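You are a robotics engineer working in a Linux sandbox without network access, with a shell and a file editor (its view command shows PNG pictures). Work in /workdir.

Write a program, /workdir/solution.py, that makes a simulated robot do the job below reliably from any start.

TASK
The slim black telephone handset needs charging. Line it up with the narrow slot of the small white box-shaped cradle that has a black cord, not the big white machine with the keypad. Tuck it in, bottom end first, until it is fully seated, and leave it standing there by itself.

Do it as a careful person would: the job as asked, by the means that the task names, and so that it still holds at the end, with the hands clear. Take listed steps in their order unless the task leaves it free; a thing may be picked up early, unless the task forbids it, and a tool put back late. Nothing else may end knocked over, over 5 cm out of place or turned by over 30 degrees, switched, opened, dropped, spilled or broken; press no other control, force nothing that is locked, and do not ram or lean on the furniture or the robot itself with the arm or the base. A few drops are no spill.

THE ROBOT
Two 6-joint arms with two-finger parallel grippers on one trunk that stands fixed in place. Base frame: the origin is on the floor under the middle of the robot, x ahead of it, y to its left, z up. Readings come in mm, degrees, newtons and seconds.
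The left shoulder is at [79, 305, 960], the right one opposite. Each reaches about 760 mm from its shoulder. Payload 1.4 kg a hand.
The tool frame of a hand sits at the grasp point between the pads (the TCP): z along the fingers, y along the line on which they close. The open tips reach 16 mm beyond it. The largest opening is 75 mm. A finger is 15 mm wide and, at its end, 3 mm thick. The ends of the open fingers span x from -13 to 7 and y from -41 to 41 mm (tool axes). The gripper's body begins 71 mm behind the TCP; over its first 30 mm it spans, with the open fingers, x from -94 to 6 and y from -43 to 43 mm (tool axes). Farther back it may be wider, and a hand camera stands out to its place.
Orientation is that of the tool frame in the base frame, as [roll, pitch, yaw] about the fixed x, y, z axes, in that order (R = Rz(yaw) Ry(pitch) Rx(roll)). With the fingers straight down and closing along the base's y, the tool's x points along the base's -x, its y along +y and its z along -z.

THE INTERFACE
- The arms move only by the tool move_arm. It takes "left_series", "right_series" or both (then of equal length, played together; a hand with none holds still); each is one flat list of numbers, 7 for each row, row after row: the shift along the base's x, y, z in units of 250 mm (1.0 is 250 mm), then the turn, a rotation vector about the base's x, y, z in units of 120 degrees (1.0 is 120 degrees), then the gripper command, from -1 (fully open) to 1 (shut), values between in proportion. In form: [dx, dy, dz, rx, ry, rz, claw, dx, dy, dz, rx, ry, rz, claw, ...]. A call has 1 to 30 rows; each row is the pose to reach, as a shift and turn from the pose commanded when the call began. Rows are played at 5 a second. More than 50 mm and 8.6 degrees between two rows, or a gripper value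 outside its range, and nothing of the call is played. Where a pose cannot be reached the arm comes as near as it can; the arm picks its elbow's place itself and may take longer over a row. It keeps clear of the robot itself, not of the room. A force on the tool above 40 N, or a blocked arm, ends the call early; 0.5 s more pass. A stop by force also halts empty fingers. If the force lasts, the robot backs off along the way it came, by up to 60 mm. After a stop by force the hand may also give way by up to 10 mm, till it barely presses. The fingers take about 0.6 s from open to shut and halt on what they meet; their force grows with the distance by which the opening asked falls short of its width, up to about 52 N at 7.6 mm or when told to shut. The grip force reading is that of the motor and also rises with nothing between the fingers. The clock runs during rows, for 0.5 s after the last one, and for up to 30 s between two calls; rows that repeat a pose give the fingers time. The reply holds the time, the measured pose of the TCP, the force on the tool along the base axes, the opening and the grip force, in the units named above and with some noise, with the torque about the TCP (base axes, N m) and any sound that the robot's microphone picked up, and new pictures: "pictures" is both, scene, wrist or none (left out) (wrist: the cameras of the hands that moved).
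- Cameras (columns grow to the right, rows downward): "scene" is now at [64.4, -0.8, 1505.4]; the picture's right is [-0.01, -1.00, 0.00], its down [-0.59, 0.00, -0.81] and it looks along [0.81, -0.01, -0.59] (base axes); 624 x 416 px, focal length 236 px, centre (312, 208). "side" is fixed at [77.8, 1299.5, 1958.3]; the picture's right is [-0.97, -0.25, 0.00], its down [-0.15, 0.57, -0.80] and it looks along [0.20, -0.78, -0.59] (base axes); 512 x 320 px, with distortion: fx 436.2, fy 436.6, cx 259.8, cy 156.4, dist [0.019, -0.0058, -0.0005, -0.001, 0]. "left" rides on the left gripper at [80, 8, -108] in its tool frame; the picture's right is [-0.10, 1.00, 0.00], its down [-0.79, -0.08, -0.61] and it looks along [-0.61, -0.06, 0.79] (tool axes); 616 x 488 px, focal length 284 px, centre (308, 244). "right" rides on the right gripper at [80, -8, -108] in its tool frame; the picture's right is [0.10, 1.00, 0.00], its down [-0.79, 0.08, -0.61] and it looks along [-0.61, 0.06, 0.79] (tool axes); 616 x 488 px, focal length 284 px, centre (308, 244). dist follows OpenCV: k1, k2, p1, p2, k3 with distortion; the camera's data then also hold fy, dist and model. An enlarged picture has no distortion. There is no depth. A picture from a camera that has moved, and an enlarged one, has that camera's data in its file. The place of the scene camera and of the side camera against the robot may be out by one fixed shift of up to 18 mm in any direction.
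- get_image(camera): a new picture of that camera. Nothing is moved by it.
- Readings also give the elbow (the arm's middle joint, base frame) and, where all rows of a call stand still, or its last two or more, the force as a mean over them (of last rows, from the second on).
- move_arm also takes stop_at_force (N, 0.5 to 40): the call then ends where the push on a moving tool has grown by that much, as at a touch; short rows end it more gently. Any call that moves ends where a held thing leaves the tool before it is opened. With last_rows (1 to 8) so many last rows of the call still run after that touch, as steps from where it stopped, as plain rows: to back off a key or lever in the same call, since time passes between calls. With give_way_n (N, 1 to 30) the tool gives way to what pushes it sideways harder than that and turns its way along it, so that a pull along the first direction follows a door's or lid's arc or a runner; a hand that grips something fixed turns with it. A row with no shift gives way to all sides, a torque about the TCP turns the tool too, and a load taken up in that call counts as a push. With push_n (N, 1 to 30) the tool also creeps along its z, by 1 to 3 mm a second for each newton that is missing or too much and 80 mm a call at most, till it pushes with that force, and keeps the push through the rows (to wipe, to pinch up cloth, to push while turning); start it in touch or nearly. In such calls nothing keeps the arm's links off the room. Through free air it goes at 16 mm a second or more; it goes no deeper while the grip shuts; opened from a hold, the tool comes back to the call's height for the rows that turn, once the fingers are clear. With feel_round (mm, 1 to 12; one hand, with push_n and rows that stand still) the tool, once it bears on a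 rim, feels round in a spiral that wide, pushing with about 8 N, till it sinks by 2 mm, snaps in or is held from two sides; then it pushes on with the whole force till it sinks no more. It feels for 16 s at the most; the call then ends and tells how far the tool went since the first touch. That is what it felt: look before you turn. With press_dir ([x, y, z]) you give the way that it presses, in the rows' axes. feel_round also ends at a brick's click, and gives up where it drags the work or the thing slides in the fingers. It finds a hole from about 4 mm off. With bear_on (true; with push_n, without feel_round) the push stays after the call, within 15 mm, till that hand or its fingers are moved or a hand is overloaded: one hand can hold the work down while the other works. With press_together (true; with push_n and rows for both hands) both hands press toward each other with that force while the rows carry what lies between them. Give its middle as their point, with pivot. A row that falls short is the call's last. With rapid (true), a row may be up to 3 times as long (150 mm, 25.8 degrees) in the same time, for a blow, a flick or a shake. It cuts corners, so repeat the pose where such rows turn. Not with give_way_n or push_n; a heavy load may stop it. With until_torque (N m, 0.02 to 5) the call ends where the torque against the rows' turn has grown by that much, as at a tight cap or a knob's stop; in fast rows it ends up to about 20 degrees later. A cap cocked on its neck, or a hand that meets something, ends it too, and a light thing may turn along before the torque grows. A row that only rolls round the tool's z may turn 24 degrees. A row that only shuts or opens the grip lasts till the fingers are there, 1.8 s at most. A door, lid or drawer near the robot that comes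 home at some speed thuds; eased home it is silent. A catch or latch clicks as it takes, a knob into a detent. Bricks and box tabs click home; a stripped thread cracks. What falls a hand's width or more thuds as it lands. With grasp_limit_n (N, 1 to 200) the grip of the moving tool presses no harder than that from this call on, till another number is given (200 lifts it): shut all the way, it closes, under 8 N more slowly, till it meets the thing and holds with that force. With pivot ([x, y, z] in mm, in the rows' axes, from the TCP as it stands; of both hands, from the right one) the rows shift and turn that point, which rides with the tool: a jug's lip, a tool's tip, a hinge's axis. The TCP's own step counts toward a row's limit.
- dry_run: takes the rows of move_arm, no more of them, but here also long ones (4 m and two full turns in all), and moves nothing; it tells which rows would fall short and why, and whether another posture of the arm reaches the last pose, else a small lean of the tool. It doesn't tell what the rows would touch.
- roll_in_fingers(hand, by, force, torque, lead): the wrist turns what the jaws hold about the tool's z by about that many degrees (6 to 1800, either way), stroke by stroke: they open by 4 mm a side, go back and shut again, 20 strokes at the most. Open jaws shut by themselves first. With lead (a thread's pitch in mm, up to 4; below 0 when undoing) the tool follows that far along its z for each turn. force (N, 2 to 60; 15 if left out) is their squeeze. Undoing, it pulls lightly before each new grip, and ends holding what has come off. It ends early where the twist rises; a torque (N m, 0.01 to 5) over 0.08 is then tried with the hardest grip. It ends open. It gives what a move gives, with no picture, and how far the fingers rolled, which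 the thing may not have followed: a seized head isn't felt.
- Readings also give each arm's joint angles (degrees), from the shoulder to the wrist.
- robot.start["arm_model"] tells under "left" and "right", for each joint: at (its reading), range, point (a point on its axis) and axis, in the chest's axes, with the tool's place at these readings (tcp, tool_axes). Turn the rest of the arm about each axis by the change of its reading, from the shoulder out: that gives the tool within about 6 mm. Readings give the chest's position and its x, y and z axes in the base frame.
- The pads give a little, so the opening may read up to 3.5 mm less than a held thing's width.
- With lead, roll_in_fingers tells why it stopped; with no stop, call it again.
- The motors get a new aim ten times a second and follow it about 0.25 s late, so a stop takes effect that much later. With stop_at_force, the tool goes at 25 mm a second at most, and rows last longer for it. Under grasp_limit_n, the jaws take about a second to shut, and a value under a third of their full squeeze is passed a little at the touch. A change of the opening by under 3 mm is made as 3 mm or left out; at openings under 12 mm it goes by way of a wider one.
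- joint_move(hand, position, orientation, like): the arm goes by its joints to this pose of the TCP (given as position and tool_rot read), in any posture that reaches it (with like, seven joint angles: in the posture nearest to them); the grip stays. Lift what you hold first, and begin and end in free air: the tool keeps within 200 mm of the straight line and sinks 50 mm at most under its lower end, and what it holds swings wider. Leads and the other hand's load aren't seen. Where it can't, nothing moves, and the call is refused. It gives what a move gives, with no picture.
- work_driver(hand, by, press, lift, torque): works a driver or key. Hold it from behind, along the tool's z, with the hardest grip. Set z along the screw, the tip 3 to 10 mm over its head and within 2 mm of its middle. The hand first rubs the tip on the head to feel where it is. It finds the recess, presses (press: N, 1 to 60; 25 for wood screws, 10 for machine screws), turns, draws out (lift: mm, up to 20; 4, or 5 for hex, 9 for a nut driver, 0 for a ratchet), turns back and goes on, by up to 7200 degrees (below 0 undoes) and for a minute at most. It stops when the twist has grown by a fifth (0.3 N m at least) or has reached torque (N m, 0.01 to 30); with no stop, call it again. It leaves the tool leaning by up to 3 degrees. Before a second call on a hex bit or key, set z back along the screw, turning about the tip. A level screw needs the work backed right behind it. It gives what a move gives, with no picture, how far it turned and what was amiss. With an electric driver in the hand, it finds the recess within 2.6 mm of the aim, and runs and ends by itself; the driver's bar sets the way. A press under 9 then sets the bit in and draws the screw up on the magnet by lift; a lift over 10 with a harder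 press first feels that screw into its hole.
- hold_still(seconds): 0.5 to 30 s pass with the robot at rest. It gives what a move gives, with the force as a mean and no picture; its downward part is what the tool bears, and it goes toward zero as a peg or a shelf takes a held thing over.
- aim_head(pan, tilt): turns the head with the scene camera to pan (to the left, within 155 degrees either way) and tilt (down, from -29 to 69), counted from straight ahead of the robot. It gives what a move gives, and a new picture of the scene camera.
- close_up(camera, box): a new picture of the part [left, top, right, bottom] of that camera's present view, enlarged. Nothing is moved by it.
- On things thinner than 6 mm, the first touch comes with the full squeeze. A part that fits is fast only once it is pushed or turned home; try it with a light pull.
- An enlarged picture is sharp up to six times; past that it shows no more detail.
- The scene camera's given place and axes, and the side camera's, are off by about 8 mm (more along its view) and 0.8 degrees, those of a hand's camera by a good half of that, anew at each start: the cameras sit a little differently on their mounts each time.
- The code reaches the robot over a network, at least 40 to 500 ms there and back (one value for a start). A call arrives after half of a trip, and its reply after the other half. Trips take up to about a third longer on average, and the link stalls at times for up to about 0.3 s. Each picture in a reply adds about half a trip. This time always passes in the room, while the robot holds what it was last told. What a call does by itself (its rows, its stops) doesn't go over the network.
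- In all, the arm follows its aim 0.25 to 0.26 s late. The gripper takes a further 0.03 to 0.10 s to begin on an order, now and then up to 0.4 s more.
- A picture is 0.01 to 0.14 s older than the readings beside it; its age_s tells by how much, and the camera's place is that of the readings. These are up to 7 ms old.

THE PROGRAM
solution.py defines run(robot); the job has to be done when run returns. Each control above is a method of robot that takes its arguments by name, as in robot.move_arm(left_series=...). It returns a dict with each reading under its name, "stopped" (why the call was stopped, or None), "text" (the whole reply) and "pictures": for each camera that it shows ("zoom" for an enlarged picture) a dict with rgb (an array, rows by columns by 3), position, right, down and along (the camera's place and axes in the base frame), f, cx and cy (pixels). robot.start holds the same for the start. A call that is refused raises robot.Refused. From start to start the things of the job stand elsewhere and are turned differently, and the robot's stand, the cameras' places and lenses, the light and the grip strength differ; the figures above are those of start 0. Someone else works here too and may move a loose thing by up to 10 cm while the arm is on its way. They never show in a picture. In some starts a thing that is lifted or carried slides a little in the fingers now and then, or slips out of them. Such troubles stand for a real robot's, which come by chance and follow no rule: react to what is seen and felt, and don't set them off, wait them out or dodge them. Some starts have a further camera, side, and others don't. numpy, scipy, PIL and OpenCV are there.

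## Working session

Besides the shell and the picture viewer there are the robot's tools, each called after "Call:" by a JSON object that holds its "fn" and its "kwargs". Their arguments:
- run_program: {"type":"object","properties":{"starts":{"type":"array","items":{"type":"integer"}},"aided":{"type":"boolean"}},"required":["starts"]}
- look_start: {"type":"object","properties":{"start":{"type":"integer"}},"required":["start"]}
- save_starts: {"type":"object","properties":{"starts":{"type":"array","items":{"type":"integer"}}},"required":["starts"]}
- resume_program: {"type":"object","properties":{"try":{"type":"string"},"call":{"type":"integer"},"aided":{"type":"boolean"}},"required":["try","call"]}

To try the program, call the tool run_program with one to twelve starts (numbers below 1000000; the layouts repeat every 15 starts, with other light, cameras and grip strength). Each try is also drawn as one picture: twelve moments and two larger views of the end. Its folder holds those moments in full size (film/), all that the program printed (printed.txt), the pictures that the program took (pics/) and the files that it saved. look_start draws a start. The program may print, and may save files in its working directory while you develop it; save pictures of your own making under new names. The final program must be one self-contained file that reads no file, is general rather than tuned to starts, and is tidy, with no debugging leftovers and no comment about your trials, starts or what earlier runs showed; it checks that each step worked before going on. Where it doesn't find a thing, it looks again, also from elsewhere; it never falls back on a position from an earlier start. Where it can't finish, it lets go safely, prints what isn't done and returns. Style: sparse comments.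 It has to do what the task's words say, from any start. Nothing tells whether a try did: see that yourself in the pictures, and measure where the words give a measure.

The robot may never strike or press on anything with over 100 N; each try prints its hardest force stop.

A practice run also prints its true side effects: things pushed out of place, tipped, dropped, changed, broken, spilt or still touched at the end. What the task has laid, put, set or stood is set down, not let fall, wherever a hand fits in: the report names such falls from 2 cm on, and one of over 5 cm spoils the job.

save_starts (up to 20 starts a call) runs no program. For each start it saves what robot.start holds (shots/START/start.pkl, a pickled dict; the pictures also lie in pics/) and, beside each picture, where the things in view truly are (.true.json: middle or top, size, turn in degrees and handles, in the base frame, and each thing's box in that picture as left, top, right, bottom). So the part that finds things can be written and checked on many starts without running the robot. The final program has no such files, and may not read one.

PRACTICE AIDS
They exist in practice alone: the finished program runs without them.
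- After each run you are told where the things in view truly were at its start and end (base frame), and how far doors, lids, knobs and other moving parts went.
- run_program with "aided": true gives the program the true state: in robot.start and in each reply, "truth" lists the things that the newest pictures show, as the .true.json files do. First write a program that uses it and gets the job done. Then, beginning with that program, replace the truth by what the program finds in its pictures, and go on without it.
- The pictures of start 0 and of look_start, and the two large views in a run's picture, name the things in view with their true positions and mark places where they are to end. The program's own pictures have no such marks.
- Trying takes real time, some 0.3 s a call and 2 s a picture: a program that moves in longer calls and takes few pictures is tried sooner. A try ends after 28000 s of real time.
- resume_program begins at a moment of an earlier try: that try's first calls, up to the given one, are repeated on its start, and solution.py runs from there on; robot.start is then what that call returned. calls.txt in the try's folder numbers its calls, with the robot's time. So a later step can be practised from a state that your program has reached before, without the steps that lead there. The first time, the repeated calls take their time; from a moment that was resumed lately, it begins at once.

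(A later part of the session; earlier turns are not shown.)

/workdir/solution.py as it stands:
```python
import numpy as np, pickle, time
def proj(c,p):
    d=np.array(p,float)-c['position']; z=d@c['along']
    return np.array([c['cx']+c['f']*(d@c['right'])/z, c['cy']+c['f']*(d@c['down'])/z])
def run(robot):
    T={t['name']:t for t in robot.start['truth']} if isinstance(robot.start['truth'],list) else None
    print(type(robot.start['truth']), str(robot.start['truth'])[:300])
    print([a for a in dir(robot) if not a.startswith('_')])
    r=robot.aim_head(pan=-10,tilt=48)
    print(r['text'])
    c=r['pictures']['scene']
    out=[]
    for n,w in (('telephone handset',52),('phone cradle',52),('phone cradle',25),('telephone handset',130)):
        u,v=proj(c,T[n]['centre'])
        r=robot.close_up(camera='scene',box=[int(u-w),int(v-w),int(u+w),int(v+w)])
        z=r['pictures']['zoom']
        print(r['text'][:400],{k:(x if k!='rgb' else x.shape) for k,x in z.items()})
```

Call:
{"fn": "run_program", "kwargs": {"starts": [3,6], "aided": true}}

```text
start 3: the program ran to its end; ended at 3 s after 5 calls; force stops 0; side effects: none; picture: runs/002_start3/film.png
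truly, at the start (base frame, mm): telephone handset middle [635.0, -12.0, 1005.0], turned -104.0 degrees; phone cradle slot top [550.0, -210.0, 926.0], turned 90.0 degrees; tissue box middle [480.0, 400.0, 1005.0], turned -88.0 degrees; phone cradle middle [550.0, -210.0, 935.0], turned 0.0 degrees; cork coaster middle [385.0, 680.0, 919.0], turned 9.0 degrees; phone cradle cord middle [655.0, -284.0, 839.0]; phone cradle plug middle [650.0, -262.0, 800.0], turned 0.0 degrees; recipe box lid middle [509.0, 640.0, 984.0], turned to -0.0 degrees (shut 0.0, open 105.0); amber tumbler middle [385.0, 180.0, 965.0], turned -2.0 degrees; recipe box middle [510.0, 640.0, 943.0], turned -90.0 degrees; trail mix pouch middle [480.0, 210.0, 1000.0], turned -35.0 degrees; dog treat bag middle [630.0, -390.0, 615.0], turned -20.0 degrees; candy dish cover middle [390.0, 0.0, 945.0], turned -2.0 degrees; card index box lid middle [660.0, 600.0, 1062.0], turned to -0.0 degrees (shut 0.0, open 105.0)
truly, at the end (base frame, mm): telephone handset middle [635.0, -12.0, 1005.0], turned -104.0 degrees; phone cradle slot top [550.0, -210.0, 926.0], turned 90.0 degrees; tissue box middle [480.0, 400.0, 1005.0], turned -88.0 degrees; phone cradle middle [550.0, -210.0, 935.0], turned 0.0 degrees; cork coaster middle [385.0, 680.0, 919.0], turned 9.0 degrees; phone cradle cord middle [655.0, -284.0, 839.0]; phone cradle plug middle [650.0, -262.0, 800.0], turned 0.0 degrees; recipe box lid middle [509.0, 640.0, 984.0], turned to -0.0 degrees (shut 0.0, open 105.0); amber tumbler middle [385.0, 180.0, 965.0], turned -2.0 degrees; recipe box middle [510.0, 640.0, 943.0], turned -90.0 degrees; trail mix pouch middle [480.0, 210.0, 1000.0], turned -35.0 degrees; dog treat bag middle [630.0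, -390.0, 615.0], turned -20.0 degrees; candy dish cover middle [390.0, 0.0, 945.0], turned -2.0 degrees; card index box lid middle [660.0, 600.0, 1062.0], turned to -0.0 degrees (shut 0.0, open 105.0)
truly, parts that move: recipe box lid turns from 0 (shut) to 105 (open) degrees: -0 at the start, -0 to -0 on the way, -0 at the end; card index box lid turns from 0 (shut) to 105 (open) degrees: -0 at the start, -0 to -0 on the way, -0 at the end
<class 'list'> [{'name': 'telephone handset', 'centre': [635.0, -12.0, 1005.0], 'size': [50.0, 28.0, 180.0], 'yaw': -104.0, 'tilt': 0, 'foot_top_z': [915.0, 1095.0]}, {'name': 'phone cradle slot', 'top': [550.0, -210.0, 926.0], 'size': [38.0, 58.0], 'yaw': 90.0}, {'name': 'tissue box', 'centre': [480.0, 400.0, 100
['Refused', 'start']
clock: 1.3
left_position: [236.7, 462.7, 1034.6]
left_tool_rot: [179.5, -0.1, -179.7]
left_contact_force: [0.1, 0.0, 0.1]
left_moment: [0.03, 0.06, 0.01]
left_grip_width: 75.2
left_grasp_force: 0.1
left_joint angles: [-36.2, 1.3, 0.0, 90.8, 87.6, 90.4, -35.8]
left_elbow: [81.1, 315.1, 1224.0]
right_position: [378.8, -408.8, 885.2]
right_tool_rot: [-179.6, 0.2, -179.3]
right_contact_force: [-0.1, 0.4, 0.5]
right_moment: [-0.01, 0.01, -0.03]
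right_grip_width: 75.2
right_grasp_force: 0.1
right_joint angles: [-16.5, 25.9, 0.0, 94.3, 59.4, 90.3, -17.1]
right_elbow: [190.1, -337.9, 1196.8]
chest position: [-0.0, 0.1, 960.0]
chest axes: [[1.0, 0.0, 0.0], [0.0, 1.0, 0.0], [0.0, 0.0, 1.0]]
head pan, tilt: [-10.0, 48.1]
4.00 times; it has an f, cx and cy of its own {'position': array([  50.3,  -16.9, 1483.6]), 'right': array([-0.1731, -0.9849,  0.    ]), 'down': array([-0.7328,  0.1288, -0.6681]), 'along': array([ 0.658 , -0.1156, -0.7441]), 'f': 1231.9, 'cx': 492.0, 'cy': 388.0, 'age_s': 0.137, 'rgb': (416, 624, 3)}
4.00 times; it has an f, cx and cy of its own {'position': array([  50.3,  -16.9, 1483.6]), 'right': array([-0.1731, -0.9849,  0.    ]), 'down': array([-0.7328,  0.1288, -0.6681]), 'along': array([ 0.658 , -0.1156, -0.7441]), 'f': 1231.9, 'cx': 144.0, 'cy': 248.0, 'age_s': 0.13, 'rgb': (416, 624, 3)}
8.32 times; it has an f, cx and cy of its own {'position': array([  50.3,  -16.9, 1483.6]), 'right': array([-0.1731, -0.9849,  0.    ]), 'down': array([-0.7328,  0.1288, -0.6681]), 'along': array([ 0.658 , -0.1156, -0.7441]), 'f': 2562.3, 'cx': -37.4, 'cy': 291.2, 'age_s': 0.122, 'rgb': (416, 624, 3)}
1.60 times; it has an f, cx and cy of its own {'position': array([  50.3,  -16.9, 1483.6]), 'right': array([-0.1731, -0.9849,  0.    ]), 'down': array([-0.7328,  0.1288, -0.6681]), 'along': array([ 0.658 , -0.1156, -0.7441]), 'f': 492.8, 'cx': 384.0, 'cy': 280.0, 'age_s': 0.138, 'rgb': (416, 624, 3)}

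start 6: the program ran to its end; ended at 2 s after 5 calls; force stops 0; side effects: none; picture: runs/002_start6/film.png
truly, at the start (base frame, mm): telephone handset middle [547.0, -15.0, 1005.0], turned 40.0 degrees; phone cradle slot top [550.0, -160.0, 926.0], turned 90.0 degrees; phone cradle middle [550.0, -160.0, 935.0], turned 0.0 degrees; tissue box middle [480.0, 450.0, 1005.0], turned -88.0 degrees; phone cradle cord middle [655.0, -234.0, 839.0]; phone cradle plug middle [650.0, -212.0, 800.0], turned 0.0 degrees; amber tumbler middle [385.0, 230.0, 965.0], turned -2.0 degrees; trail mix pouch middle [480.0, 260.0, 1000.0], turned -35.0 degrees; cork coaster middle [385.0, 730.0, 919.0], turned 9.0 degrees; candy dish cover middle [390.0, 50.0, 945.0], turned -2.0 degrees; dog treat bag middle [630.0, -340.0, 615.0], turned -20.0 degrees; recipe box lid middle [509.0, 690.0, 984.0], turned to -0.0 degrees (shut 0.0, open 105.0); recipe box middle [510.0, 690.0, 943.0], turned -90.0 degrees
truly, at the end (base frame, mm): telephone handset middle [547.0, -15.0, 1005.0], turned 40.0 degrees; phone cradle slot top [550.0, -160.0, 926.0], turned 90.0 degrees; phone cradle middle [550.0, -160.0, 935.0], turned 0.0 degrees; tissue box middle [480.0, 450.0, 1005.0], turned -88.0 degrees; phone cradle cord middle [655.0, -234.0, 839.0]; phone cradle plug middle [650.0, -212.0, 800.0], turned 0.0 degrees; amber tumbler middle [385.0, 230.0, 965.0], turned -2.0 degrees; trail mix pouch middle [480.0, 260.0, 1000.0], turned -35.0 degrees; cork coaster middle [385.0, 730.0, 919.0], turned 9.0 degrees; candy dish cover middle [390.0, 50.0, 945.0], turned -2.0 degrees; dog treat bag middle [630.0, -340.0, 615.0], turned -20.0 degrees; recipe box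 lid middle [509.0, 690.0, 984.0], turned to -0.0 degrees (shut 0.0, open 105.0); recipe box middle [510.0, 690.0, 943.0], turned -90.0 degrees
truly, parts that move: recipe box lid turns from 0 (shut) to 105 (open) degrees: -0 at the start, -0 to -0 on the way, -0 at the end
<class 'list'> [{'name': 'telephone handset', 'centre': [547.0, -15.0, 1005.0], 'size': [50.0, 28.0, 180.0], 'yaw': 40.0, 'tilt': 0, 'foot_top_z': [915.0, 1095.0]}, {'name': 'phone cradle slot', 'top': [550.0, -160.0, 926.0], 'size': [38.0, 58.0], 'yaw': 90.0}, {'name': 'phone cradle', 'centre': [550.0, -160.0, 93
['Refused', 'start']
clock: 1.2
left_position: [236.9, 463.3, 1034.7]
left_tool_rot: [179.4, 0.0, -179.6]
left_contact_force: [-0.3, -0.4, 0.3]
left_moment: [-0.01, 0.0, 0.01]
left_grip_width: 75.0
left_grasp_force: 0.2
left_joint angles: [-36.2, 1.3, 0.0, 90.8, 87.5, 90.5, -35.9]
left_elbow: [80.9, 315.0, 1223.9]
right_position: [399.4, -303.1, 886.2]
right_tool_rot: [-179.6, 0.8, 179.9]
right_contact_force: [-0.3, -0.9, -0.2]
right_moment: [-0.01, 0.02, -0.01]
right_grip_width: 75.0
right_grasp_force: 0.1
right_joint angles: [-0.3, 26.5, 0.0, 93.2, 59.5, 90.4, -0.2]
right_elbow: [198.1, -301.1, 1196.0]
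chest position: [-0.1, -0.1, 959.9]
chest axes: [[1.0, 0.0, 0.0], [0.0, 1.0, 0.0], [0.0, 0.0, 1.0]]
head pan, tilt: [-10.0, 48.1]
4.00 times; it has an f, cx and cy of its own {'position': array([  50.3,  -17. , 1483.5]), 'right': array([-0.1742, -0.9847,  0.    ]), 'down': array([-0.7327,  0.1296, -0.6681]), 'along': array([ 0.6579, -0.1164, -0.744 ]), 'f': 1139.1, 'cx': 460.0, 'cy': 284.0, 'age_s': 0.043, 'rgb': (416, 624, 3)}
4.00 times; it has an f, cx and cy of its own {'position': array([  50.3,  -17. , 1483.5]), 'right': array([-0.1742, -0.9847,  0.    ]), 'down': array([-0.7327,  0.1296, -0.6681]), 'along': array([ 0.6579, -0.1164, -0.744 ]), 'f': 1139.1, 'cx': 232.0, 'cy': 236.0, 'age_s': 0.035, 'rgb': (416, 624, 3)}
8.32 times; it has an f, cx and cy of its own {'position': array([  50.3,  -17. , 1483.5]), 'right': array([-0.1742, -0.9847,  0.    ]), 'down': array([-0.7327,  0.1296, -0.6681]), 'along': array([ 0.6579, -0.1164, -0.744 ]), 'f': 2369.2, 'cx': 145.6, 'cy': 266.2, 'age_s': 0.052, 'rgb': (416, 624, 3)}
1.60 times; it has an f, cx and cy of its own {'position': array([  50.3,  -17. , 1483.5]), 'right': array([-0.1742, -0.9847,  0.    ]), 'down': array([-0.7327,  0.1296, -0.6681]), 'along': array([ 0.6579, -0.1164, -0.744 ]), 'f': 455.6, 'cx': 371.2, 'cy': 238.4, 'age_s': 0.034, 'rgb': (416, 624, 3)}
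```

```bash
cd /workdir; ls runs/002_start3 runs/002_start3/pics; cat runs/002_start3/calls.txt; cat > mont.py <<'E'
import sys
from PIL import Image, ImageDraw
def mont(files,out,cols=2,scale=1.0,gamma=None):
    import numpy as np
    ims=[Image.open(f).convert('RGB') for f in files]
    if gamma: ims=[Image.fromarray((255*(np.asarray(i)/255.)**gamma).astype('uint8')) for i in ims]
    w=int(max(i.width for i in ims)*scale);h=int(max(i.height for i in ims)*scale)
    rows=(len(ims)+cols-1)//cols
    W=Image.new('RGB',(w*cols,h*rows))
    for k,i in enumerate(ims):
        i=i.resize((int(i.width*scale),int(i.height*scale)),Image.LANCZOS)
        ImageDraw.Draw(i).text((3,3),'/'.join(files[k].split('/')[-3:]).replace('/pics',''),fill=(0,255,0))
        W.paste(i,(w*(k%cols),h*(k//cols)))
    W.save(out)
if __name__=='__main__':
    mont(sys.argv[5:],sys.argv[1],int(sys.argv[2]),float(sys.argv[3]),float(sys.argv[4]) or None)
E
python3 mont.py /tmp/m.png 3 1 0.7 $(ls runs/002_start3/pics/*zoom*.png | head -3) $(ls runs/002_start6/pics/*zoom*.png | head -3)
```

```text
runs/002_start3:
calls.txt
film
film.png
pics
printed.txt
solution.py

runs/002_start3/pics:
000_left.json
000_left.png
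000_right.json
000_right.png
000_scene.json
000_scene.png
000_side.json
000_side.png
001_scene.json
001_scene.png
002_zoom.json
002_zoom.png
003_zoom.json
003_zoom.png
004_zoom.json
004_zoom.png
005_zoom.json
005_zoom.png
1 1.3 s aim_head
2 1.6 s close_up
3 2.0 s close_up
4 2.3 s close_up
5 2.7 s close_up
```

View /tmp/m.png

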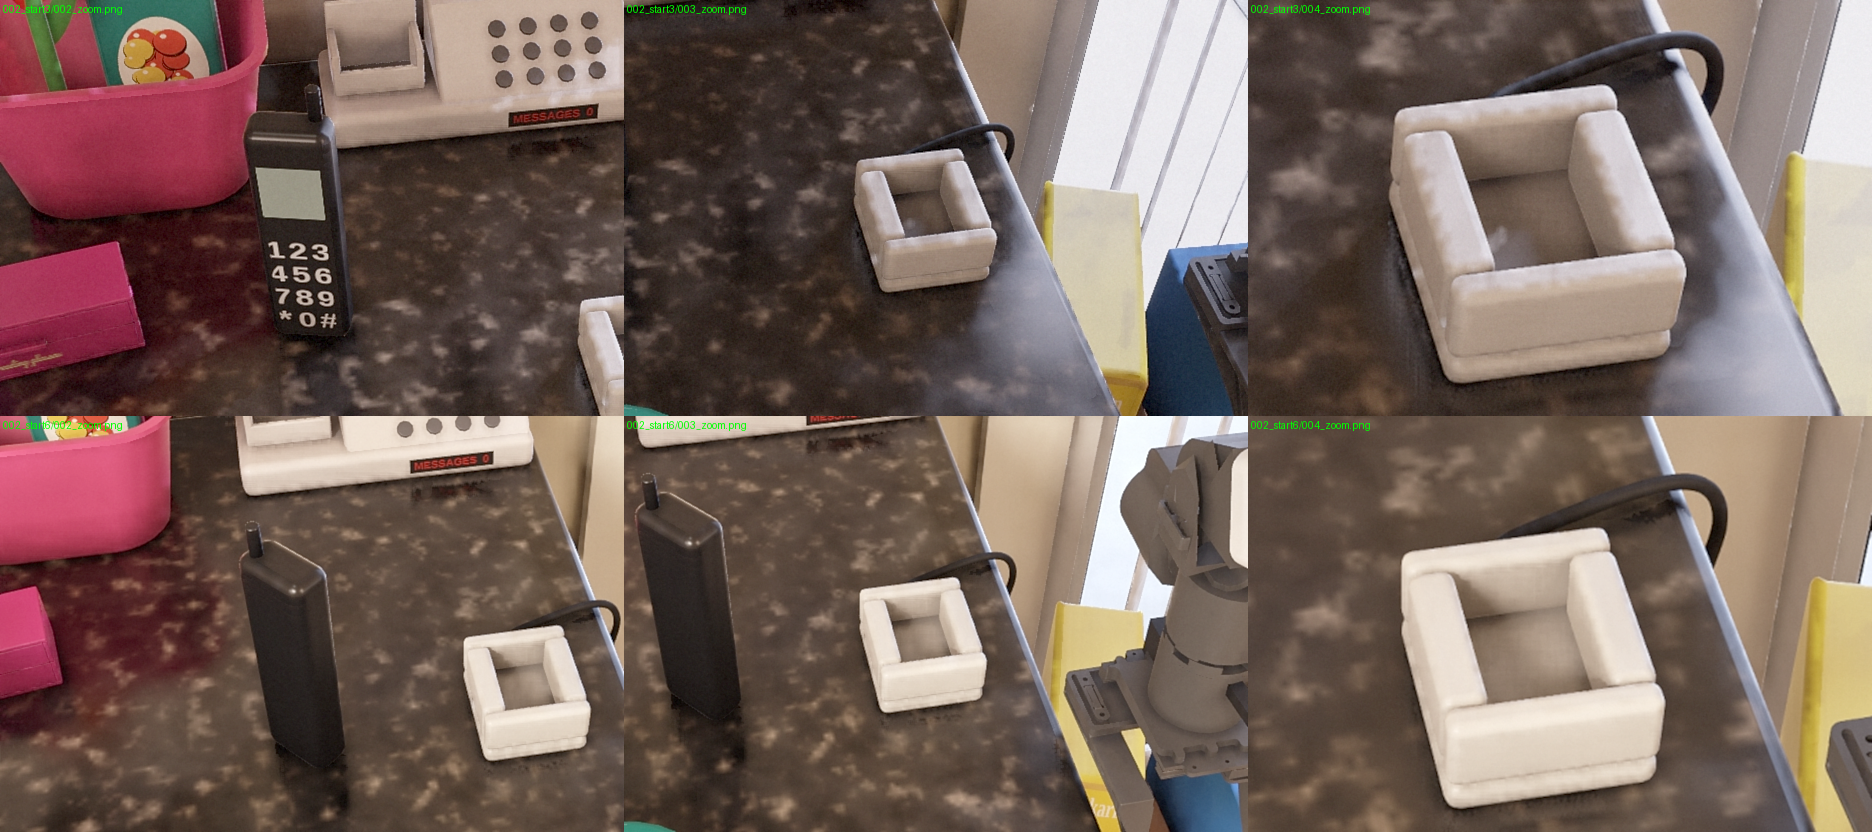

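```bash
cd /workdir; cat > kin.py <<'E'
import numpy as np, pickle
from scipy.spatial.transform import Rotation as Rot
class Kin:
    def __init__(s,m,chest=(0,0,960.)):
        s.idx=[i for i,a in enumerate(m['axis']) if np.linalg.norm(a)>.5]
        s.at=np.array(m['at'])[s.idx]; s.rng=np.array(m['range'])[s.idx]
        s.pt=np.array(m['point'])[s.idx]+chest; s.ax=np.array(m['axis'])[s.idx]; s.ax/=np.linalg.norm(s.ax,axis=1)[:,None]
        s.tcp=np.array(m['tcp'])+chest; s.R0=Rot.from_matrix(np.array(m['tool_axes']).T).as_matrix()
    def fk(s,q,full=False):
        R=np.eye(3);t=np.zeros(3);P=[];A=[]
        for i in range(6):
            p=R@s.pt[i]+t;a=R@s.ax[i];P.append(p);A.append(a)
            k=np.radians(q[i]-s.at[i]);K=np.array([[0,-a[2],a[1]],[a[2],0,-a[0]],[-a[1],a[0],0]])
            Q=np.eye(3)+np.sin(k)*K+(1-np.cos(k))*K@K
            R=Q@R;t=Q@(t-p)+p
        return (R@s.tcp+t,R@s.R0,np.array(P),np.array(A)) if full else (R@s.tcp+t,R@s.R0)
    def ik(s,p,R,q0=None,n=60):
        q=np.array(s.at if q0 is None else q0,float)
        for it in range(n):
            p1,R1,P,A=s.fk(q,True)
            e=np.r_[p-p1,200*Rot.from_matrix(R@R1.T).as_rotvec()]
            if np.linalg.norm(e)<.3: break
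            J=np.vstack([np.cross(A,p1-P).T,200*A.T])
            d=np.degrees(np.linalg.solve(J.T@J+100*np.eye(6),J.T@e))
            q=np.clip(q+d*min(1,20/np.abs(d).max()),s.rng[:,0],s.rng[:,1])
        return q,np.linalg.norm(e)
def tool(az,dip):
    a,d=np.radians(az),np.radians(dip)
    z=np.array([np.cos(a)*np.cos(d),np.sin(a)*np.cos(d),-np.sin(d)]);y=np.array([-np.sin(a),np.cos(a),0])
    return np.c_[np.cross(y,z),y,z]
if __name__=='__main__':
    d=pickle.load(open('shots/0/start.pkl','rb'))
    K=Kin(d['arm_model']['right'])
    print(K.fk(K.at)); print(tool(0,90))
    for p in [(550,-160,1060),(600,-210,1090),(550,-60,1090),(698,-158,1050),(621,118,1050),(534,158,1050),(437,-73,1050)]:
        print(p)
        for dip in (0,15,30,45,60,75):
            row=''
            for az in range(-90,136,15):
                q,e=K.ik(np.array(p,float),tool(az,dip),[20,30,90,0,90,0])
                m=np.minimum(q-K.rng[:,0],K.rng[:,1]-q).min()
                row+=f'{m:4.0f}' if e<1 else '   .'
            print(f'{dip:3d}',row)
    print('   ',''.join(f'{a:4d}' for a in range(-90,136,15)))
E
python3 kin.py
```

```text
(array([ 398.8, -301.2,  886. ]), array([[-9.99944824e-01,  2.87921890e-04,  1.05007879e-02],
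       [ 3.12073418e-04,  9.99997310e-01,  2.29840691e-03],
       [-1.05000979e-02,  2.30155711e-03, -9.99942224e-01]]))
[[-1.000000e+00 -0.000000e+00  6.123234e-17]
 [ 0.000000e+00  1.000000e+00  0.000000e+00]
 [-6.123234e-17  0.000000e+00 -1.000000e+00]]
(550, -160, 1060)
  0    .   .   .   8  25  44  46  46  46  46  27  10   .   .   .   .
 15    .   .   .  17  31  47  65  63  65  50  33  19   .   .   .   .
 30    .   .   .  16  41  54  69  72  70  56  42  21   .   .   .   .
 45    .   .   .   .  17  33  41  43  41  34  20   .   .   .   .   .
 60    .   .   .   .   .   .   .   .   .   .   .   .   .   .   .   .
 75    .   .   .   .   .   .   .   .   .   .   .   .   .   .   .   .
(600, -210, 1090)
  0    .   .   1  17  34  54  55  54  55  39  21   5   .   .   .   .
 15    .   .   .  23  39  56  75  78  61  43  27   .   .   .   .   .
 30    .   .   .   .  42  56  61  62  58  47  19   .   .   .   .   .
 45    .   .   .   .   .   .  23  25   .   .   .   .   .   .   .   .
 60    .   .   .   .   .   .   .   .   .   .   .   .   .   .   .   .
 75    .   .   .   .   .   .   .   .   .   .   .   .   .   .   .   .
(550, -60, 1090)
  0    .   .   .   .  15  32  51  55  54  55  41  23   7   .   .   .
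 15    .   .   .   .  22  37  54  73  78  63  45  29  12   .   .   .
 30    .   .   .   .   .  40  55  61  62  59  49  25   .   .   .   .
 45    .   .   .   .   .   .   .  24  26  17   .   .   .   .   .   .
 60    .   .   .   .   .   .   .   .   .   .   .   .   .   .   .   .
 75    .   .   .   .   .   .   .   .   .   .   .   .   .   .   .   .
(698, -158, 1050)
  0    .   .   .  17  34  52  56  56  57  46  28   .   .   .   .   .
 15    .   .   .   .  31  54  65  67  63  49   .   .   .   .   .   .
 30    .   .   .   .   .   .  17  27   .   .   .   .   .   .   .   .
 45    .   .   .   .   .   .   .   .   .   .   .   .   .   .   .   .
 60    .   .   .   .   .   .   .   .   .   .   .   .   .   .   .   .
 75    .   .   .   .   .   .   .   .   .   .   .   .   .   .   .   .
(621, 118, 1050)
  0    .   .   .   .   .   .  41  58  64  64  57  38   .   .   .   .
 15    .   .   .   .   .   .   .  27  41  40  22   .   .   .   .   .
 30    .   .   .   .   .   .   .   .   .   .   .   .   .   .   .   .
 45    .   .   .   .   .   .   .   .   .   .   .   .   .   .   .   .
 60    .   .   .   .   .   .   .   .   .   .   .   .   .   .   .   .
 75    .   .   .   .   .   .   .   .   .   .   .   .   .   .   .   .
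(534, 158, 1050)
  0    .   .   .   .   .  15  32  50  57  56  58  48  30   .   .   .
 15    .   .   .   .   .   .  12  51  62  65  61  49   .   .   .   .
 30    .   .   .   .   .   .   .   .   .  13   .   .   .   .   .   .
 45    .   .   .   .   .   .   .   .   .   .   .   .   .   .   .   .
 60    .   .   .   .   .   .   .   .   .   .   .   .   .   .   .   .
 75    .   .   .   .   .   .   .   .   .   .   .   .   .   .   .   .
(437, -73, 1050)
  0    .   .   .   .   5  22  40  35  33  34  39  24   7   .   .   .
 15    .   .   .   .  16  28  45  49  47  48  48  30  17   .   .   .
 30    .   .   .   .  25  39  53  66  64  65  55  41  30   .   .   .
 45    .   .   .   .  12  29  41  48  50  49  42  31  15   .   .   .
 60    .   .   .   .   .   9  18  23  25  23  19  11   .   .   .   .
 75    .   .   .   .   .   .   .   .   .   .   .   .   .   .   .   .
     -90 -75 -60 -45 -30 -15   0  15  30  45  60  75  90 105 120 135
```

```bash
cd /workdir; sed -n '1,/^if __name__/p' kin.py | head -n -1 > /tmp/kin_part.py; cat > exp1.py <<'E'
def proj(c,p):
    d=np.array(p,float)-c['position']; z=d@c['along']
    return np.array([c['cx']+c['f']*(d@c['right'])/z, c['cy']+c['f']*(d@c['down'])/z])
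LOG=[]
class A:
    def __init__(s,robot,side,st): s.r=robot;s.side=side;s.st=st;s.grip=-1
    def pose(s):
        return np.array(s.st[s.side+'_position']),Rot.from_euler('xyz',s.st[s.side+'_tool_rot'],degrees=True).as_matrix()
    def go(s,p,R=None,step=30,grip=None,hold=0,**kw):
        p0,R0=s.pose(); R=R0 if R is None else R
        if grip is not None: s.grip=grip
        d=np.array(p,float)-p0; w=np.degrees(Rot.from_matrix(R@R0.T).as_rotvec())
        n=int(min(30-hold,max(1,np.ceil(max(np.linalg.norm(d)/step,np.linalg.norm(w)/(step/6))))))
        rows=[]
        for k in list(range(1,n+1))+[n]*hold:
            t=k/n; rows+=list(t*d/250)+list(t*w/120)+[s.grip]
        s.st=s.r.move_arm(**{s.side+'_series':[float(x) for x in rows]},**kw)
        p1,R1=s.pose()
        print('go',np.round(p),'err',np.round(p1-p,1),np.round(np.degrees(Rot.from_matrix(R1@R.T).as_rotvec()),1),'F',s.st[s.side+'_contact_force'],'M',s.st[s.side+'_moment'],'w',s.st[s.side+'_grip_width'],s.st[s.side+'_grasp_force'],s.st['stopped'],'t',s.st['clock'])
        LOG.append({k:v for k,v in s.st.items() if k!='pictures'})
        return s.st
def truth(r,n='telephone handset'):
    for t in r.get('truth',[]):
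        if t['name']==n: return t
def run(robot):
    st=robot.start
    H=truth(st);C=truth(st,'phone cradle')
    K={s:Kin(st['arm_model'][s]) for s in ('left','right')}
    best=None
    for side in K:
        for az in (H['yaw'],H['yaw']+180):
            for dip in range(5,41,5):
                m=1e9
                for p,a in ((np.r_[H['centre'][:2],1050],az),(np.r_[H['centre'][:2],1115],az),(np.r_[C['centre'][:2],1115],C['yaw'])):
                    R=tool(a,dip)
                    q,e=K[side].ik(p,R,[20,30,90,0,90,0])
                    m=min(m,np.minimum(q-K[side].rng[:,0],K[side].rng[:,1]-q).min() if e<1 else -1)
                if m>10 and (best is None or dip+min(m,25)>best[0]): best=(dip+min(m,25),side,az,dip,m)
    print(best)
    _,side,az,dip,_=best
    az=(az+180)%360-180
    a=A(robot,side,st)
    cam=robot.aim_head(pan=-8,tilt=42)['pictures']['scene']
    def zoom(p,w=45):
        u,v=proj(cam,p)
        r=robot.close_up(camera='scene',box=[int(u-1.5*w),int(v-w),int(u+1.5*w),int(v+w)])
        print('   truth',truth(r),truth(r,'phone cradle'))
        return r
    p,R=a.pose()
    a.go([p[0],p[1],max(p[2],1000)])
    a.go([p[0]+20,p[1],1150],tool(0,45))
    h=np.r_[H['centre'][:2],1050.]
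    R=tool(az,dip)
    back=np.array([np.cos(np.radians(az)),np.sin(np.radians(az)),0])
    a.go(h+[0,0,100]-60*back,R,pictures='wrist')
    H=truth(zoom(h)); h=np.r_[H['centre'][:2],1050.]
    a.go(h+[0,0,30]-55*back,R,pictures='wrist')
    a.go(h-50*back,R,pictures='wrist')
    zoom(h)
    a.go(h,R,step=15,pictures='wrist')
    a.go(h,R,pictures='wrist')
    zoom(h-[0,0,40])
    p,R1=a.pose()
    a.go(p,R1,grip=1,hold=5,pictures='wrist')
    zoom(h-[0,0,40])
    a.go(h+[0,0,60],R,step=15,pictures='wrist')
    zoom(h)
    c=np.r_[C['centre'][:2],1110.]
    R=tool(C['yaw'],dip)
    a.go(c,R,step=20,pictures='wrist')
    for i in range(2):
        T=truth(zoom(c-[0,0,90],50))
        p,_=a.pose()
        a.go(p+np.r_[np.array(C['centre'][:2])-T['centre'][:2],0],R,pictures='none')
    zoom(c-[0,0,90],50)
    for i in range(6):
        p,_=a.pose()
        a.go(p-[0,0,10],R,step=5,pictures='none',hold=2)
        zoom(c-[0,0,110],50)
    p,R1=a.pose()
    a.go(p,R1,grip=-1,hold=5,pictures='wrist')
    a.go(p-70*R1[:,2],R1,pictures='wrist')
    zoom(c-[0,0,110],50)
    pickle.dump(LOG,open('log.pkl','wb'))
E
cat /tmp/kin_part.py exp1.py > solution.py
```

```text
(no output)
```

Call:
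{"fn": "run_program", "kwargs": {"starts": [4], "aided": true}}

```text
start 4: the program ran to its end; ended at 35 s after 36 calls; force stops 0; side effects: none; picture: runs/003_start4/film.png
truly, at the start (base frame, mm): telephone handset middle [558.0, -18.0, 1005.0], turned -141.0 degrees; phone cradle slot top [550.0, -160.0, 926.0], turned 90.0 degrees; phone cradle middle [550.0, -160.0, 935.0], turned 0.0 degrees; tissue box middle [480.0, 450.0, 1005.0], turned -88.0 degrees; phone cradle cord middle [655.0, -234.0, 839.0]; phone cradle plug middle [650.0, -212.0, 800.0], turned 0.0 degrees; amber tumbler middle [385.0, 230.0, 965.0], turned -2.0 degrees; trail mix pouch middle [480.0, 260.0, 1000.0], turned -35.0 degrees; cork coaster middle [385.0, 730.0, 919.0], turned 9.0 degrees; candy dish cover middle [390.0, 50.0, 945.0], turned -2.0 degrees; recipe box lid middle [509.0, 690.0, 984.0], turned to -0.0 degrees (shut 0.0, open 105.0); dog treat bag middle [630.0, -340.0, 615.0], turned -20.0 degrees
truly, at the end (base frame, mm): telephone handset middle [554.0, -160.0, 1017.0], turned 180.0 degrees; phone cradle slot top [550.0, -160.0, 926.0], turned 90.0 degrees; phone cradle middle [550.0, -160.0, 935.0], turned 0.0 degrees; tissue box middle [480.0, 450.0, 1005.0], turned -88.0 degrees; candy dish cover middle [390.0, 50.0, 945.0], turned -2.0 degrees; amber tumbler middle [385.0, 230.0, 965.0], turned -2.0 degrees; phone cradle cord middle [655.0, -234.0, 839.0]; trail mix pouch middle [480.0, 260.0, 1000.0], turned -35.0 degrees; cork coaster middle [385.0, 730.0, 919.0], turned 9.0 degrees; recipe box lid middle [509.0, 690.0, 984.0], turned to -0.0 degrees (shut 0.0, open 105.0); answering machine middle [865.0, -110.0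, 957.0], turned -90.0 degrees; glasses case lid middle [650.0, 220.0, 952.0], turned to -0.0 degrees (shut 0.0, open 105.0); glasses case middle [650.0, 220.0, 926.0], turned -80.0 degrees
truly, parts that move: recipe box lid turns from 0 (shut) to 105 (open) degrees: -0 at the start, -0 to -0 on the way, -0 at the end; glasses case lid turns from 0 (shut) to 105 (open) degrees: -0 at the start, -0 to -0 on the way, -0 at the end
tre': [550.0, -161.0, 1035.0], 'size': [50.0, 28.0, 180.0], 'yaw': 180.0, 'tilt': 1, 'foot_top_z': [945.0, 1125.0]} {'name': 'phone cradle', 'centre': [550.0, -160.0, 935.0], 'size': [80.0, 68.0, 40.0], 'yaw': 0.0, 'tilt': 0, 'foot_top_z': [915.0, 955.0]}
go [ 549. -162. 1070.] err [ 0.4 -0.6  0.4] [0.2 0.2 0. ] F [5.0, 2.0, 2.0] M [-0.02, 0.06, -0.02] w 27.4 58.9 None t 26.7
   truth {'name': 'telephone handset', 'centre': [551.0, -162.0, 1025.0], 'size': [50.0, 28.0, 180.0], 'yaw': -180.0, 'tilt': 1, 'foot_top_z': [935.0, 1116.0]} {'name': 'phone cradle', 'centre': [550.0, -160.0, 935.0], 'size': [80.0, 68.0, 40.0], 'yaw': 0.0, 'tilt': 0, 'foot_top_z': [915.0, 955.0]}
go [ 550. -163. 1061.] err [0.3 1.1 1.9] [ 0.2 -0.4  0.2] F [4.5, 2.3, 2.8] M [-0.03, 0.07, 0.03] w 27.4 58.6 None t 28.2
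   truth {'name': 'telephone handset', 'centre': [552.0, -162.0, 1017.0], 'size': [50.0, 28.0, 180.0], 'yaw': -180.0, 'tilt': 1, 'foot_top_z': [927.0, 1108.0]} {'name': 'phone cradle', 'centre': [550.0, -160.0, 935.0], 'size': [80.0, 68.0, 40.0], 'yaw': 0.0, 'tilt': 0, 'foot_top_z': [915.0, 955.0]}
go [ 550. -162. 1052.] err [-0.8 -0.1  9.8] [ 0.6 -1.5  0.2] F [-1.0, 0.2, 0.1] M [0.08, 0.11, 0.03] w 27.4 58.9 None t 29.8
   truth {'name': 'telephone handset', 'centre': [552.0, -162.0, 1018.0], 'size': [50.0, 28.0, 180.0], 'yaw': -180.0, 'tilt': 2, 'foot_top_z': [927.0, 1109.0]} {'name': 'phone cradle', 'centre': [550.0, -160.0, 935.0], 'size': [80.0, 68.0, 40.0], 'yaw': 0.0, 'tilt': 0, 'foot_top_z': [915.0, 955.0]}
go [ 549. -162. 1052.] err [-0.1  0.3  9.5] [ 0.6 -1.5  0.1] F [-0.3, 0.2, 2.4] M [-0.03, 0.26, 0.06] w 27.4 58.3 None t 31.3
   truth {'name': 'telephone handset', 'centre': [552.0, -162.0, 1018.0], 'size': [50.0, 28.0, 180.0], 'yaw': -180.0, 'tilt': 2, 'foot_top_z': [927.0, 1109.0]} {'name': 'phone cradle', 'centre': [550.0, -160.0, 935.0], 'size': [80.0, 68.0, 40.0], 'yaw': 0.0, 'tilt': 0, 'foot_top_z': [915.0, 955.0]}
go [ 549. -161. 1062.] err [ 0.3 -0.7 -2.5] [-0.2  0.2 -0.1] F [-3.1, -1.5, -1.3] M [0.03, 0.01, 0.05] w 74.7 0.0 None t 33.6
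go [ 491. -162. 1100.] err [ 5.3  0.5 -0.6] [-0.3 -0.3  0.1] F [4.9, 1.7, 3.0] M [0.0, -0.01, 0.08] w 74.7 0.1 None t 34.9
   truth {'name': 'telephone handset', 'centre': [554.0, -160.0, 1017.0], 'size': [50.0, 28.0, 180.0], 'yaw': 180.0, 'tilt': 0, 'foot_top_z': [927.0, 1107.0]} {'name': 'phone cradle', 'centre': [550.0, -160.0, 935.0], 'size': [80.0, 68.0, 40.0], 'yaw': 0.0, 'tilt': 0, 'foot_top_z': [915.0, 955.0]}
```

```bash
cd /workdir; sed -E "s/'name': '[a-z ]*', //g; s/'size': \[[^]]*\], //g; s/ \{'centre': \[550.0, -160.0, 935.*//" runs/003_start4/printed.txt; ls runs/003_start4 runs/003_start4/pics | tr '\n' ' '
```

```text
(60, 'right', 39.0, 35, np.float64(35.6067206661271))
go [ 399. -300. 1000.] err [-1.6  0.4 -5.3] [-0.   0.5  0.1] F [-3.5, -0.9, -3.7] M [-0.03, -0.07, 0.04] w 75.1 0.1 None t 3.4
go [ 419. -300. 1150.] err [2.4 0.3 5. ] [-0.1  0.1  0. ] F [3.5, -0.2, 4.0] M [0.01, 0.09, 0.07] w 75.1 0.0 None t 6.0
go [ 511.  -56. 1150.] err [-1.1 -5.7  2.8] [ 0.5 -0.7 -0.8] F [-9.8, -3.9, -8.7] M [0.02, -0.06, -0.12] w 75.1 0.0 None t 8.4
   truth {'centre': [558.0, -18.0, 1005.0], 'yaw': -141.0, 'tilt': 0, 'foot_top_z': [915.0, 1095.0]}
go [ 515.  -53. 1080.] err [ 2.8  2.8 -7. ] [-0.3  0.7  0.1] F [2.1, 0.8, 1.3] M [-0.05, -0.02, -0.06] w 75.1 0.0 None t 9.8
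go [ 519.  -49. 1050.] err [-0.8  1.1  2.2] [-0.1  0.3  0.3] F [6.8, 3.2, 2.9] M [-0.03, 0.08, -0.03] w 75.1 0.1 None t 10.7
   truth {'centre': [558.0, -18.0, 1005.0], 'yaw': -141.0, 'tilt': 0, 'foot_top_z': [915.0, 1095.0]}
go [ 558.  -18. 1050.] err [-2.  -1.4  5.1] [ 0.5 -1.3  0.6] F [-7.2, -3.5, -4.0] M [0.03, -0.07, 0.08] w 75.1 0.0 None t 12.2
go [ 558.  -18. 1050.] err [0.5 0.4 1.4] [ 0.3 -0.2 -0.2] F [1.2, 0.0, -0.3] M [-0.04, -0.01, 0.08] w 75.1 0.0 None t 13.0
   truth {'centre': [558.0, -18.0, 1005.0], 'yaw': -141.0, 'tilt': 0, 'foot_top_z': [915.0, 1095.0]}
go [ 558.  -18. 1051.] err [ 0.3  0.1 -0.5] [-0.2  0.2 -0.1] F [-4.0, -2.0, 0.6] M [0.02, -0.09, 0.02] w 27.4 59.4 None t 15.4
   truth {'centre': [560.0, -21.0, 1006.0], 'yaw': -142.0, 'tilt': 2, 'foot_top_z': [915.0, 1096.0]}
go [ 558.  -18. 1110.] err [ -3.1  -1.1 -10.2] [-0.7  1.6 -0.3] F [-2.6, -1.5, -4.0] M [0.04, -0.09, 0.02] w 27.4 59.3 None t 17.0
   truth {'centre': [555.0, -22.0, 1054.0], 'yaw': -142.0, 'tilt': 3, 'foot_top_z': [963.0, 1145.0]}
go [ 550. -160. 1110.] err [ 2.5  6.6 -8.2] [-1.   1.3  1.3] F [3.3, 2.2, 0.3] M [0.02, -0.04, 0.05] w 27.4 59.4 None t 20.2
   truth {'centre': [553.0, -153.0, 1057.0], 'yaw': -178.0, 'tilt': 1, 'foot_top_z': [966.0, 1147.0]}
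go [ 550. -160. 1102.] err [-2.2 -1.1 -1.6] [-0.1  0.7 -0.2] F [3.4, 2.0, -0.1] M [-0.03, 0.0, -0.02] w 27.4 59.1 None t 21.2
   truth {'centre': [548.0, -161.0, 1055.0], 'yaw': -180.0, 'tilt': 1, 'foot_top_z': [965.0, 1146.0]}
go [ 549. -160. 1100.] err [-0.1 -0.7  0. ] [ 0.2 -0.3 -0.5] F [2.4, 0.6, -0.5] M [-0.01, 0.04, 0.02] w 27.4 59.3 None t 22.1
   truth {'centre': [551.0, -160.0, 1055.0], 'yaw': 180.0, 'tilt': 1, 'foot_top_z': [965.0, 1145.0]}
go [ 549. -161. 1090.] err [ 0.  -0.3 -0.4] [-0.1  0.  -0.3] F [5.3, 2.0, 2.1] M [-0.01, 0.04, -0.03] w 27.4 59.0 None t 23.6
   truth {'centre': [551.0, -161.0, 1044.0], 'yaw': 180.0, 'tilt': 1, 'foot_top_z': [954.0, 1135.0]}
go [ 549. -162. 1080.] err [-0.1 -0.6  0.4] [-0.1  0.1 -0.3] F [5.7, 3.0, 2.1] M [0.03, 0.06, -0.07] w 27.4 59.1 None t 25.1
   truth {'centre': [550.0, -161.0, 1035.0], 'yaw': 180.0, 'tilt': 1, 'foot_top_z': [945.0, 1125.0]}
go [ 549. -162. 1070.] err [ 0.4 -0.6  0.4] [0.2 0.2 0. ] F [5.0, 2.0, 2.0] M [-0.02, 0.06, -0.02] w 27.4 58.9 None t 26.7
   truth {'centre': [551.0, -162.0, 1025.0], 'yaw': -180.0, 'tilt': 1, 'foot_top_z': [935.0, 1116.0]}
go [ 550. -163. 1061.] err [0.3 1.1 1.9] [ 0.2 -0.4  0.2] F [4.5, 2.3, 2.8] M [-0.03, 0.07, 0.03] w 27.4 58.6 None t 28.2
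   truth {'centre': [552.0, -162.0, 1017.0], 'yaw': -180.0, 'tilt': 1, 'foot_top_z': [927.0, 1108.0]}
go [ 550. -162. 1052.] err [-0.8 -0.1  9.8] [ 0.6 -1.5  0.2] F [-1.0, 0.2, 0.1] M [0.08, 0.11, 0.03] w 27.4 58.9 None t 29.8
   truth {'centre': [552.0, -162.0, 1018.0], 'yaw': -180.0, 'tilt': 2, 'foot_top_z': [927.0, 1109.0]}
go [ 549. -162. 1052.] err [-0.1  0.3  9.5] [ 0.6 -1.5  0.1] F [-0.3, 0.2, 2.4] M [-0.03, 0.26, 0.06] w 27.4 58.3 None t 31.3
   truth {'centre': [552.0, -162.0, 1018.0], 'yaw': -180.0, 'tilt': 2, 'foot_top_z': [927.0, 1109.0]}
go [ 549. -161. 1062.] err [ 0.3 -0.7 -2.5] [-0.2  0.2 -0.1] F [-3.1, -1.5, -1.3] M [0.03, 0.01, 0.05] w 74.7 0.0 None t 33.6
go [ 491. -162. 1100.] err [ 5.3  0.5 -0.6] [-0.3 -0.3  0.1] F [4.9, 1.7, 3.0] M [0.0, -0.01, 0.08] w 74.7 0.1 None t 34.9
   truth {'centre': [554.0, -160.0, 1017.0], 'yaw': 180.0, 'tilt': 0, 'foot_top_z': [927.0, 1107.0]}
runs/003_start4: calls.txt film film.png log.pkl pics printed.txt solution.py  runs/003_start4/pics: 000_left.json 000_left.png 000_right.json 000_right.png 000_scene.json 000_scene.png 000_side.json 000_side.png 001_scene.json 001_scene.png 004_right.json 004_right.png 006_zoom.json 006_zoom.png 007_right.json 007_right.png 008_right.json 008_right.png 009_zoom.json 009_zoom.png 010_right.json 010_right.png 011_right.json 011_right.png 012_zoom.json 012_zoom.png 013_right.json 013_right.png 015_zoom.json 015_zoom.png 016_right.json 016_right.png 017_zoom.json 017_zoom.png 018_right.json 018_right.png 019_zoom.json 019_zoom.png 022_zoom.json 022_zoom.png 024_zoom.json 024_zoom.png 026_zoom.json 026_zoom.png 028_zoom.json 028_zoom.png 031_zoom.json 031_zoom.png 033_zoom.json 033_zoom.png 035_zoom.json 035_zoom.png 037_zoom.json 037_zoom.png 038_right.json 038_right.png 040_right.json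 040_right.png 041_zoom.json 041_zoom.png 
```

View /workdir/runs/003_start4/film.png

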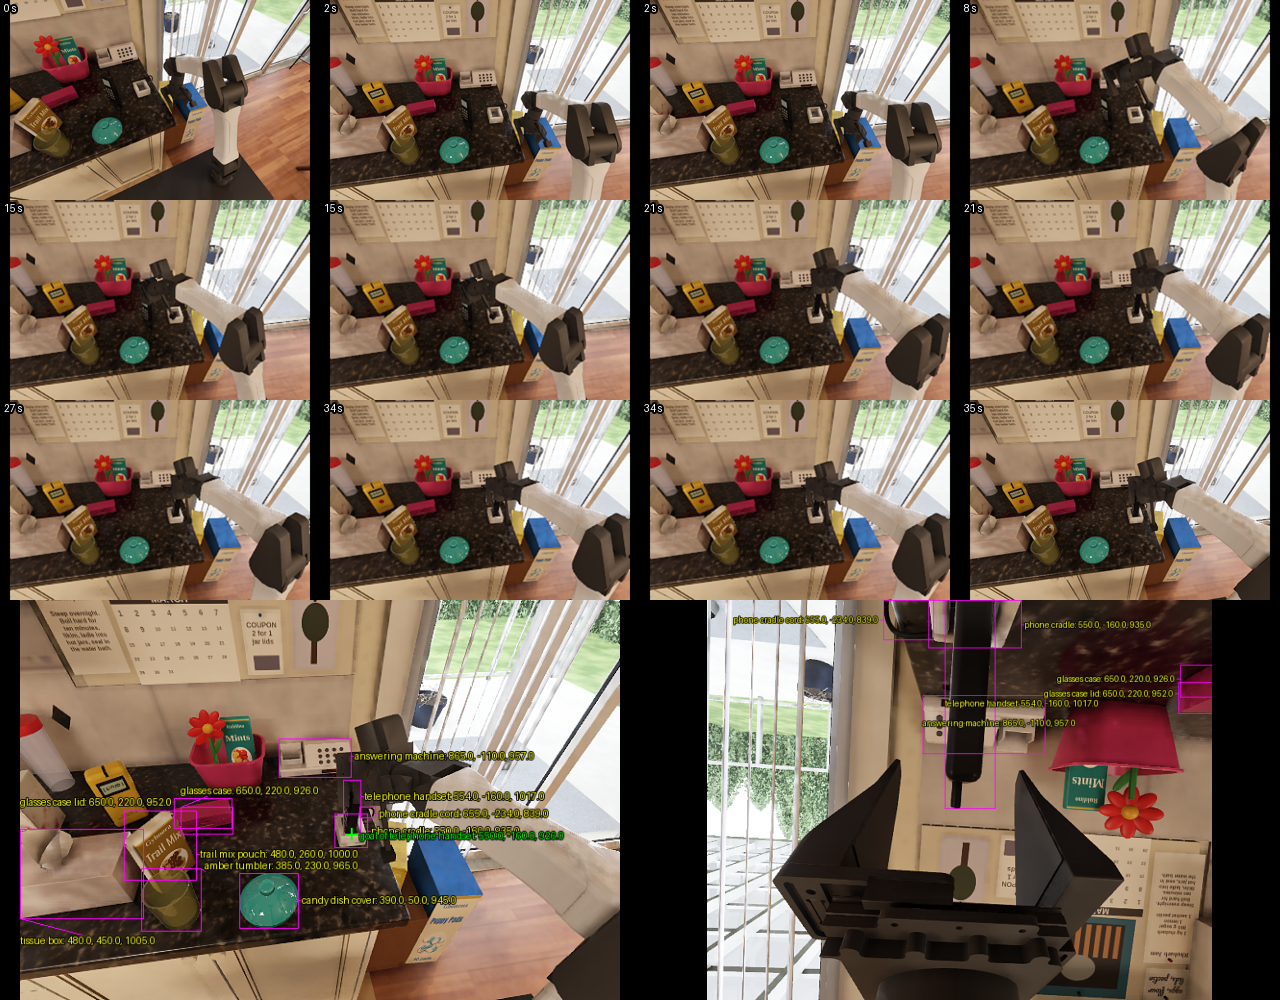

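```bash
cd /workdir; P=runs/003_start4/pics; python3 mont.py /tmp/m.png 3 0.9 0.7 $P/006_zoom.png $P/009_zoom.png $P/012_zoom.png $P/017_zoom.png $P/024_zoom.png $P/033_zoom.png $P/004_right.png $P/008_right.png $P/013_right.png
```

```text
(no output)
```

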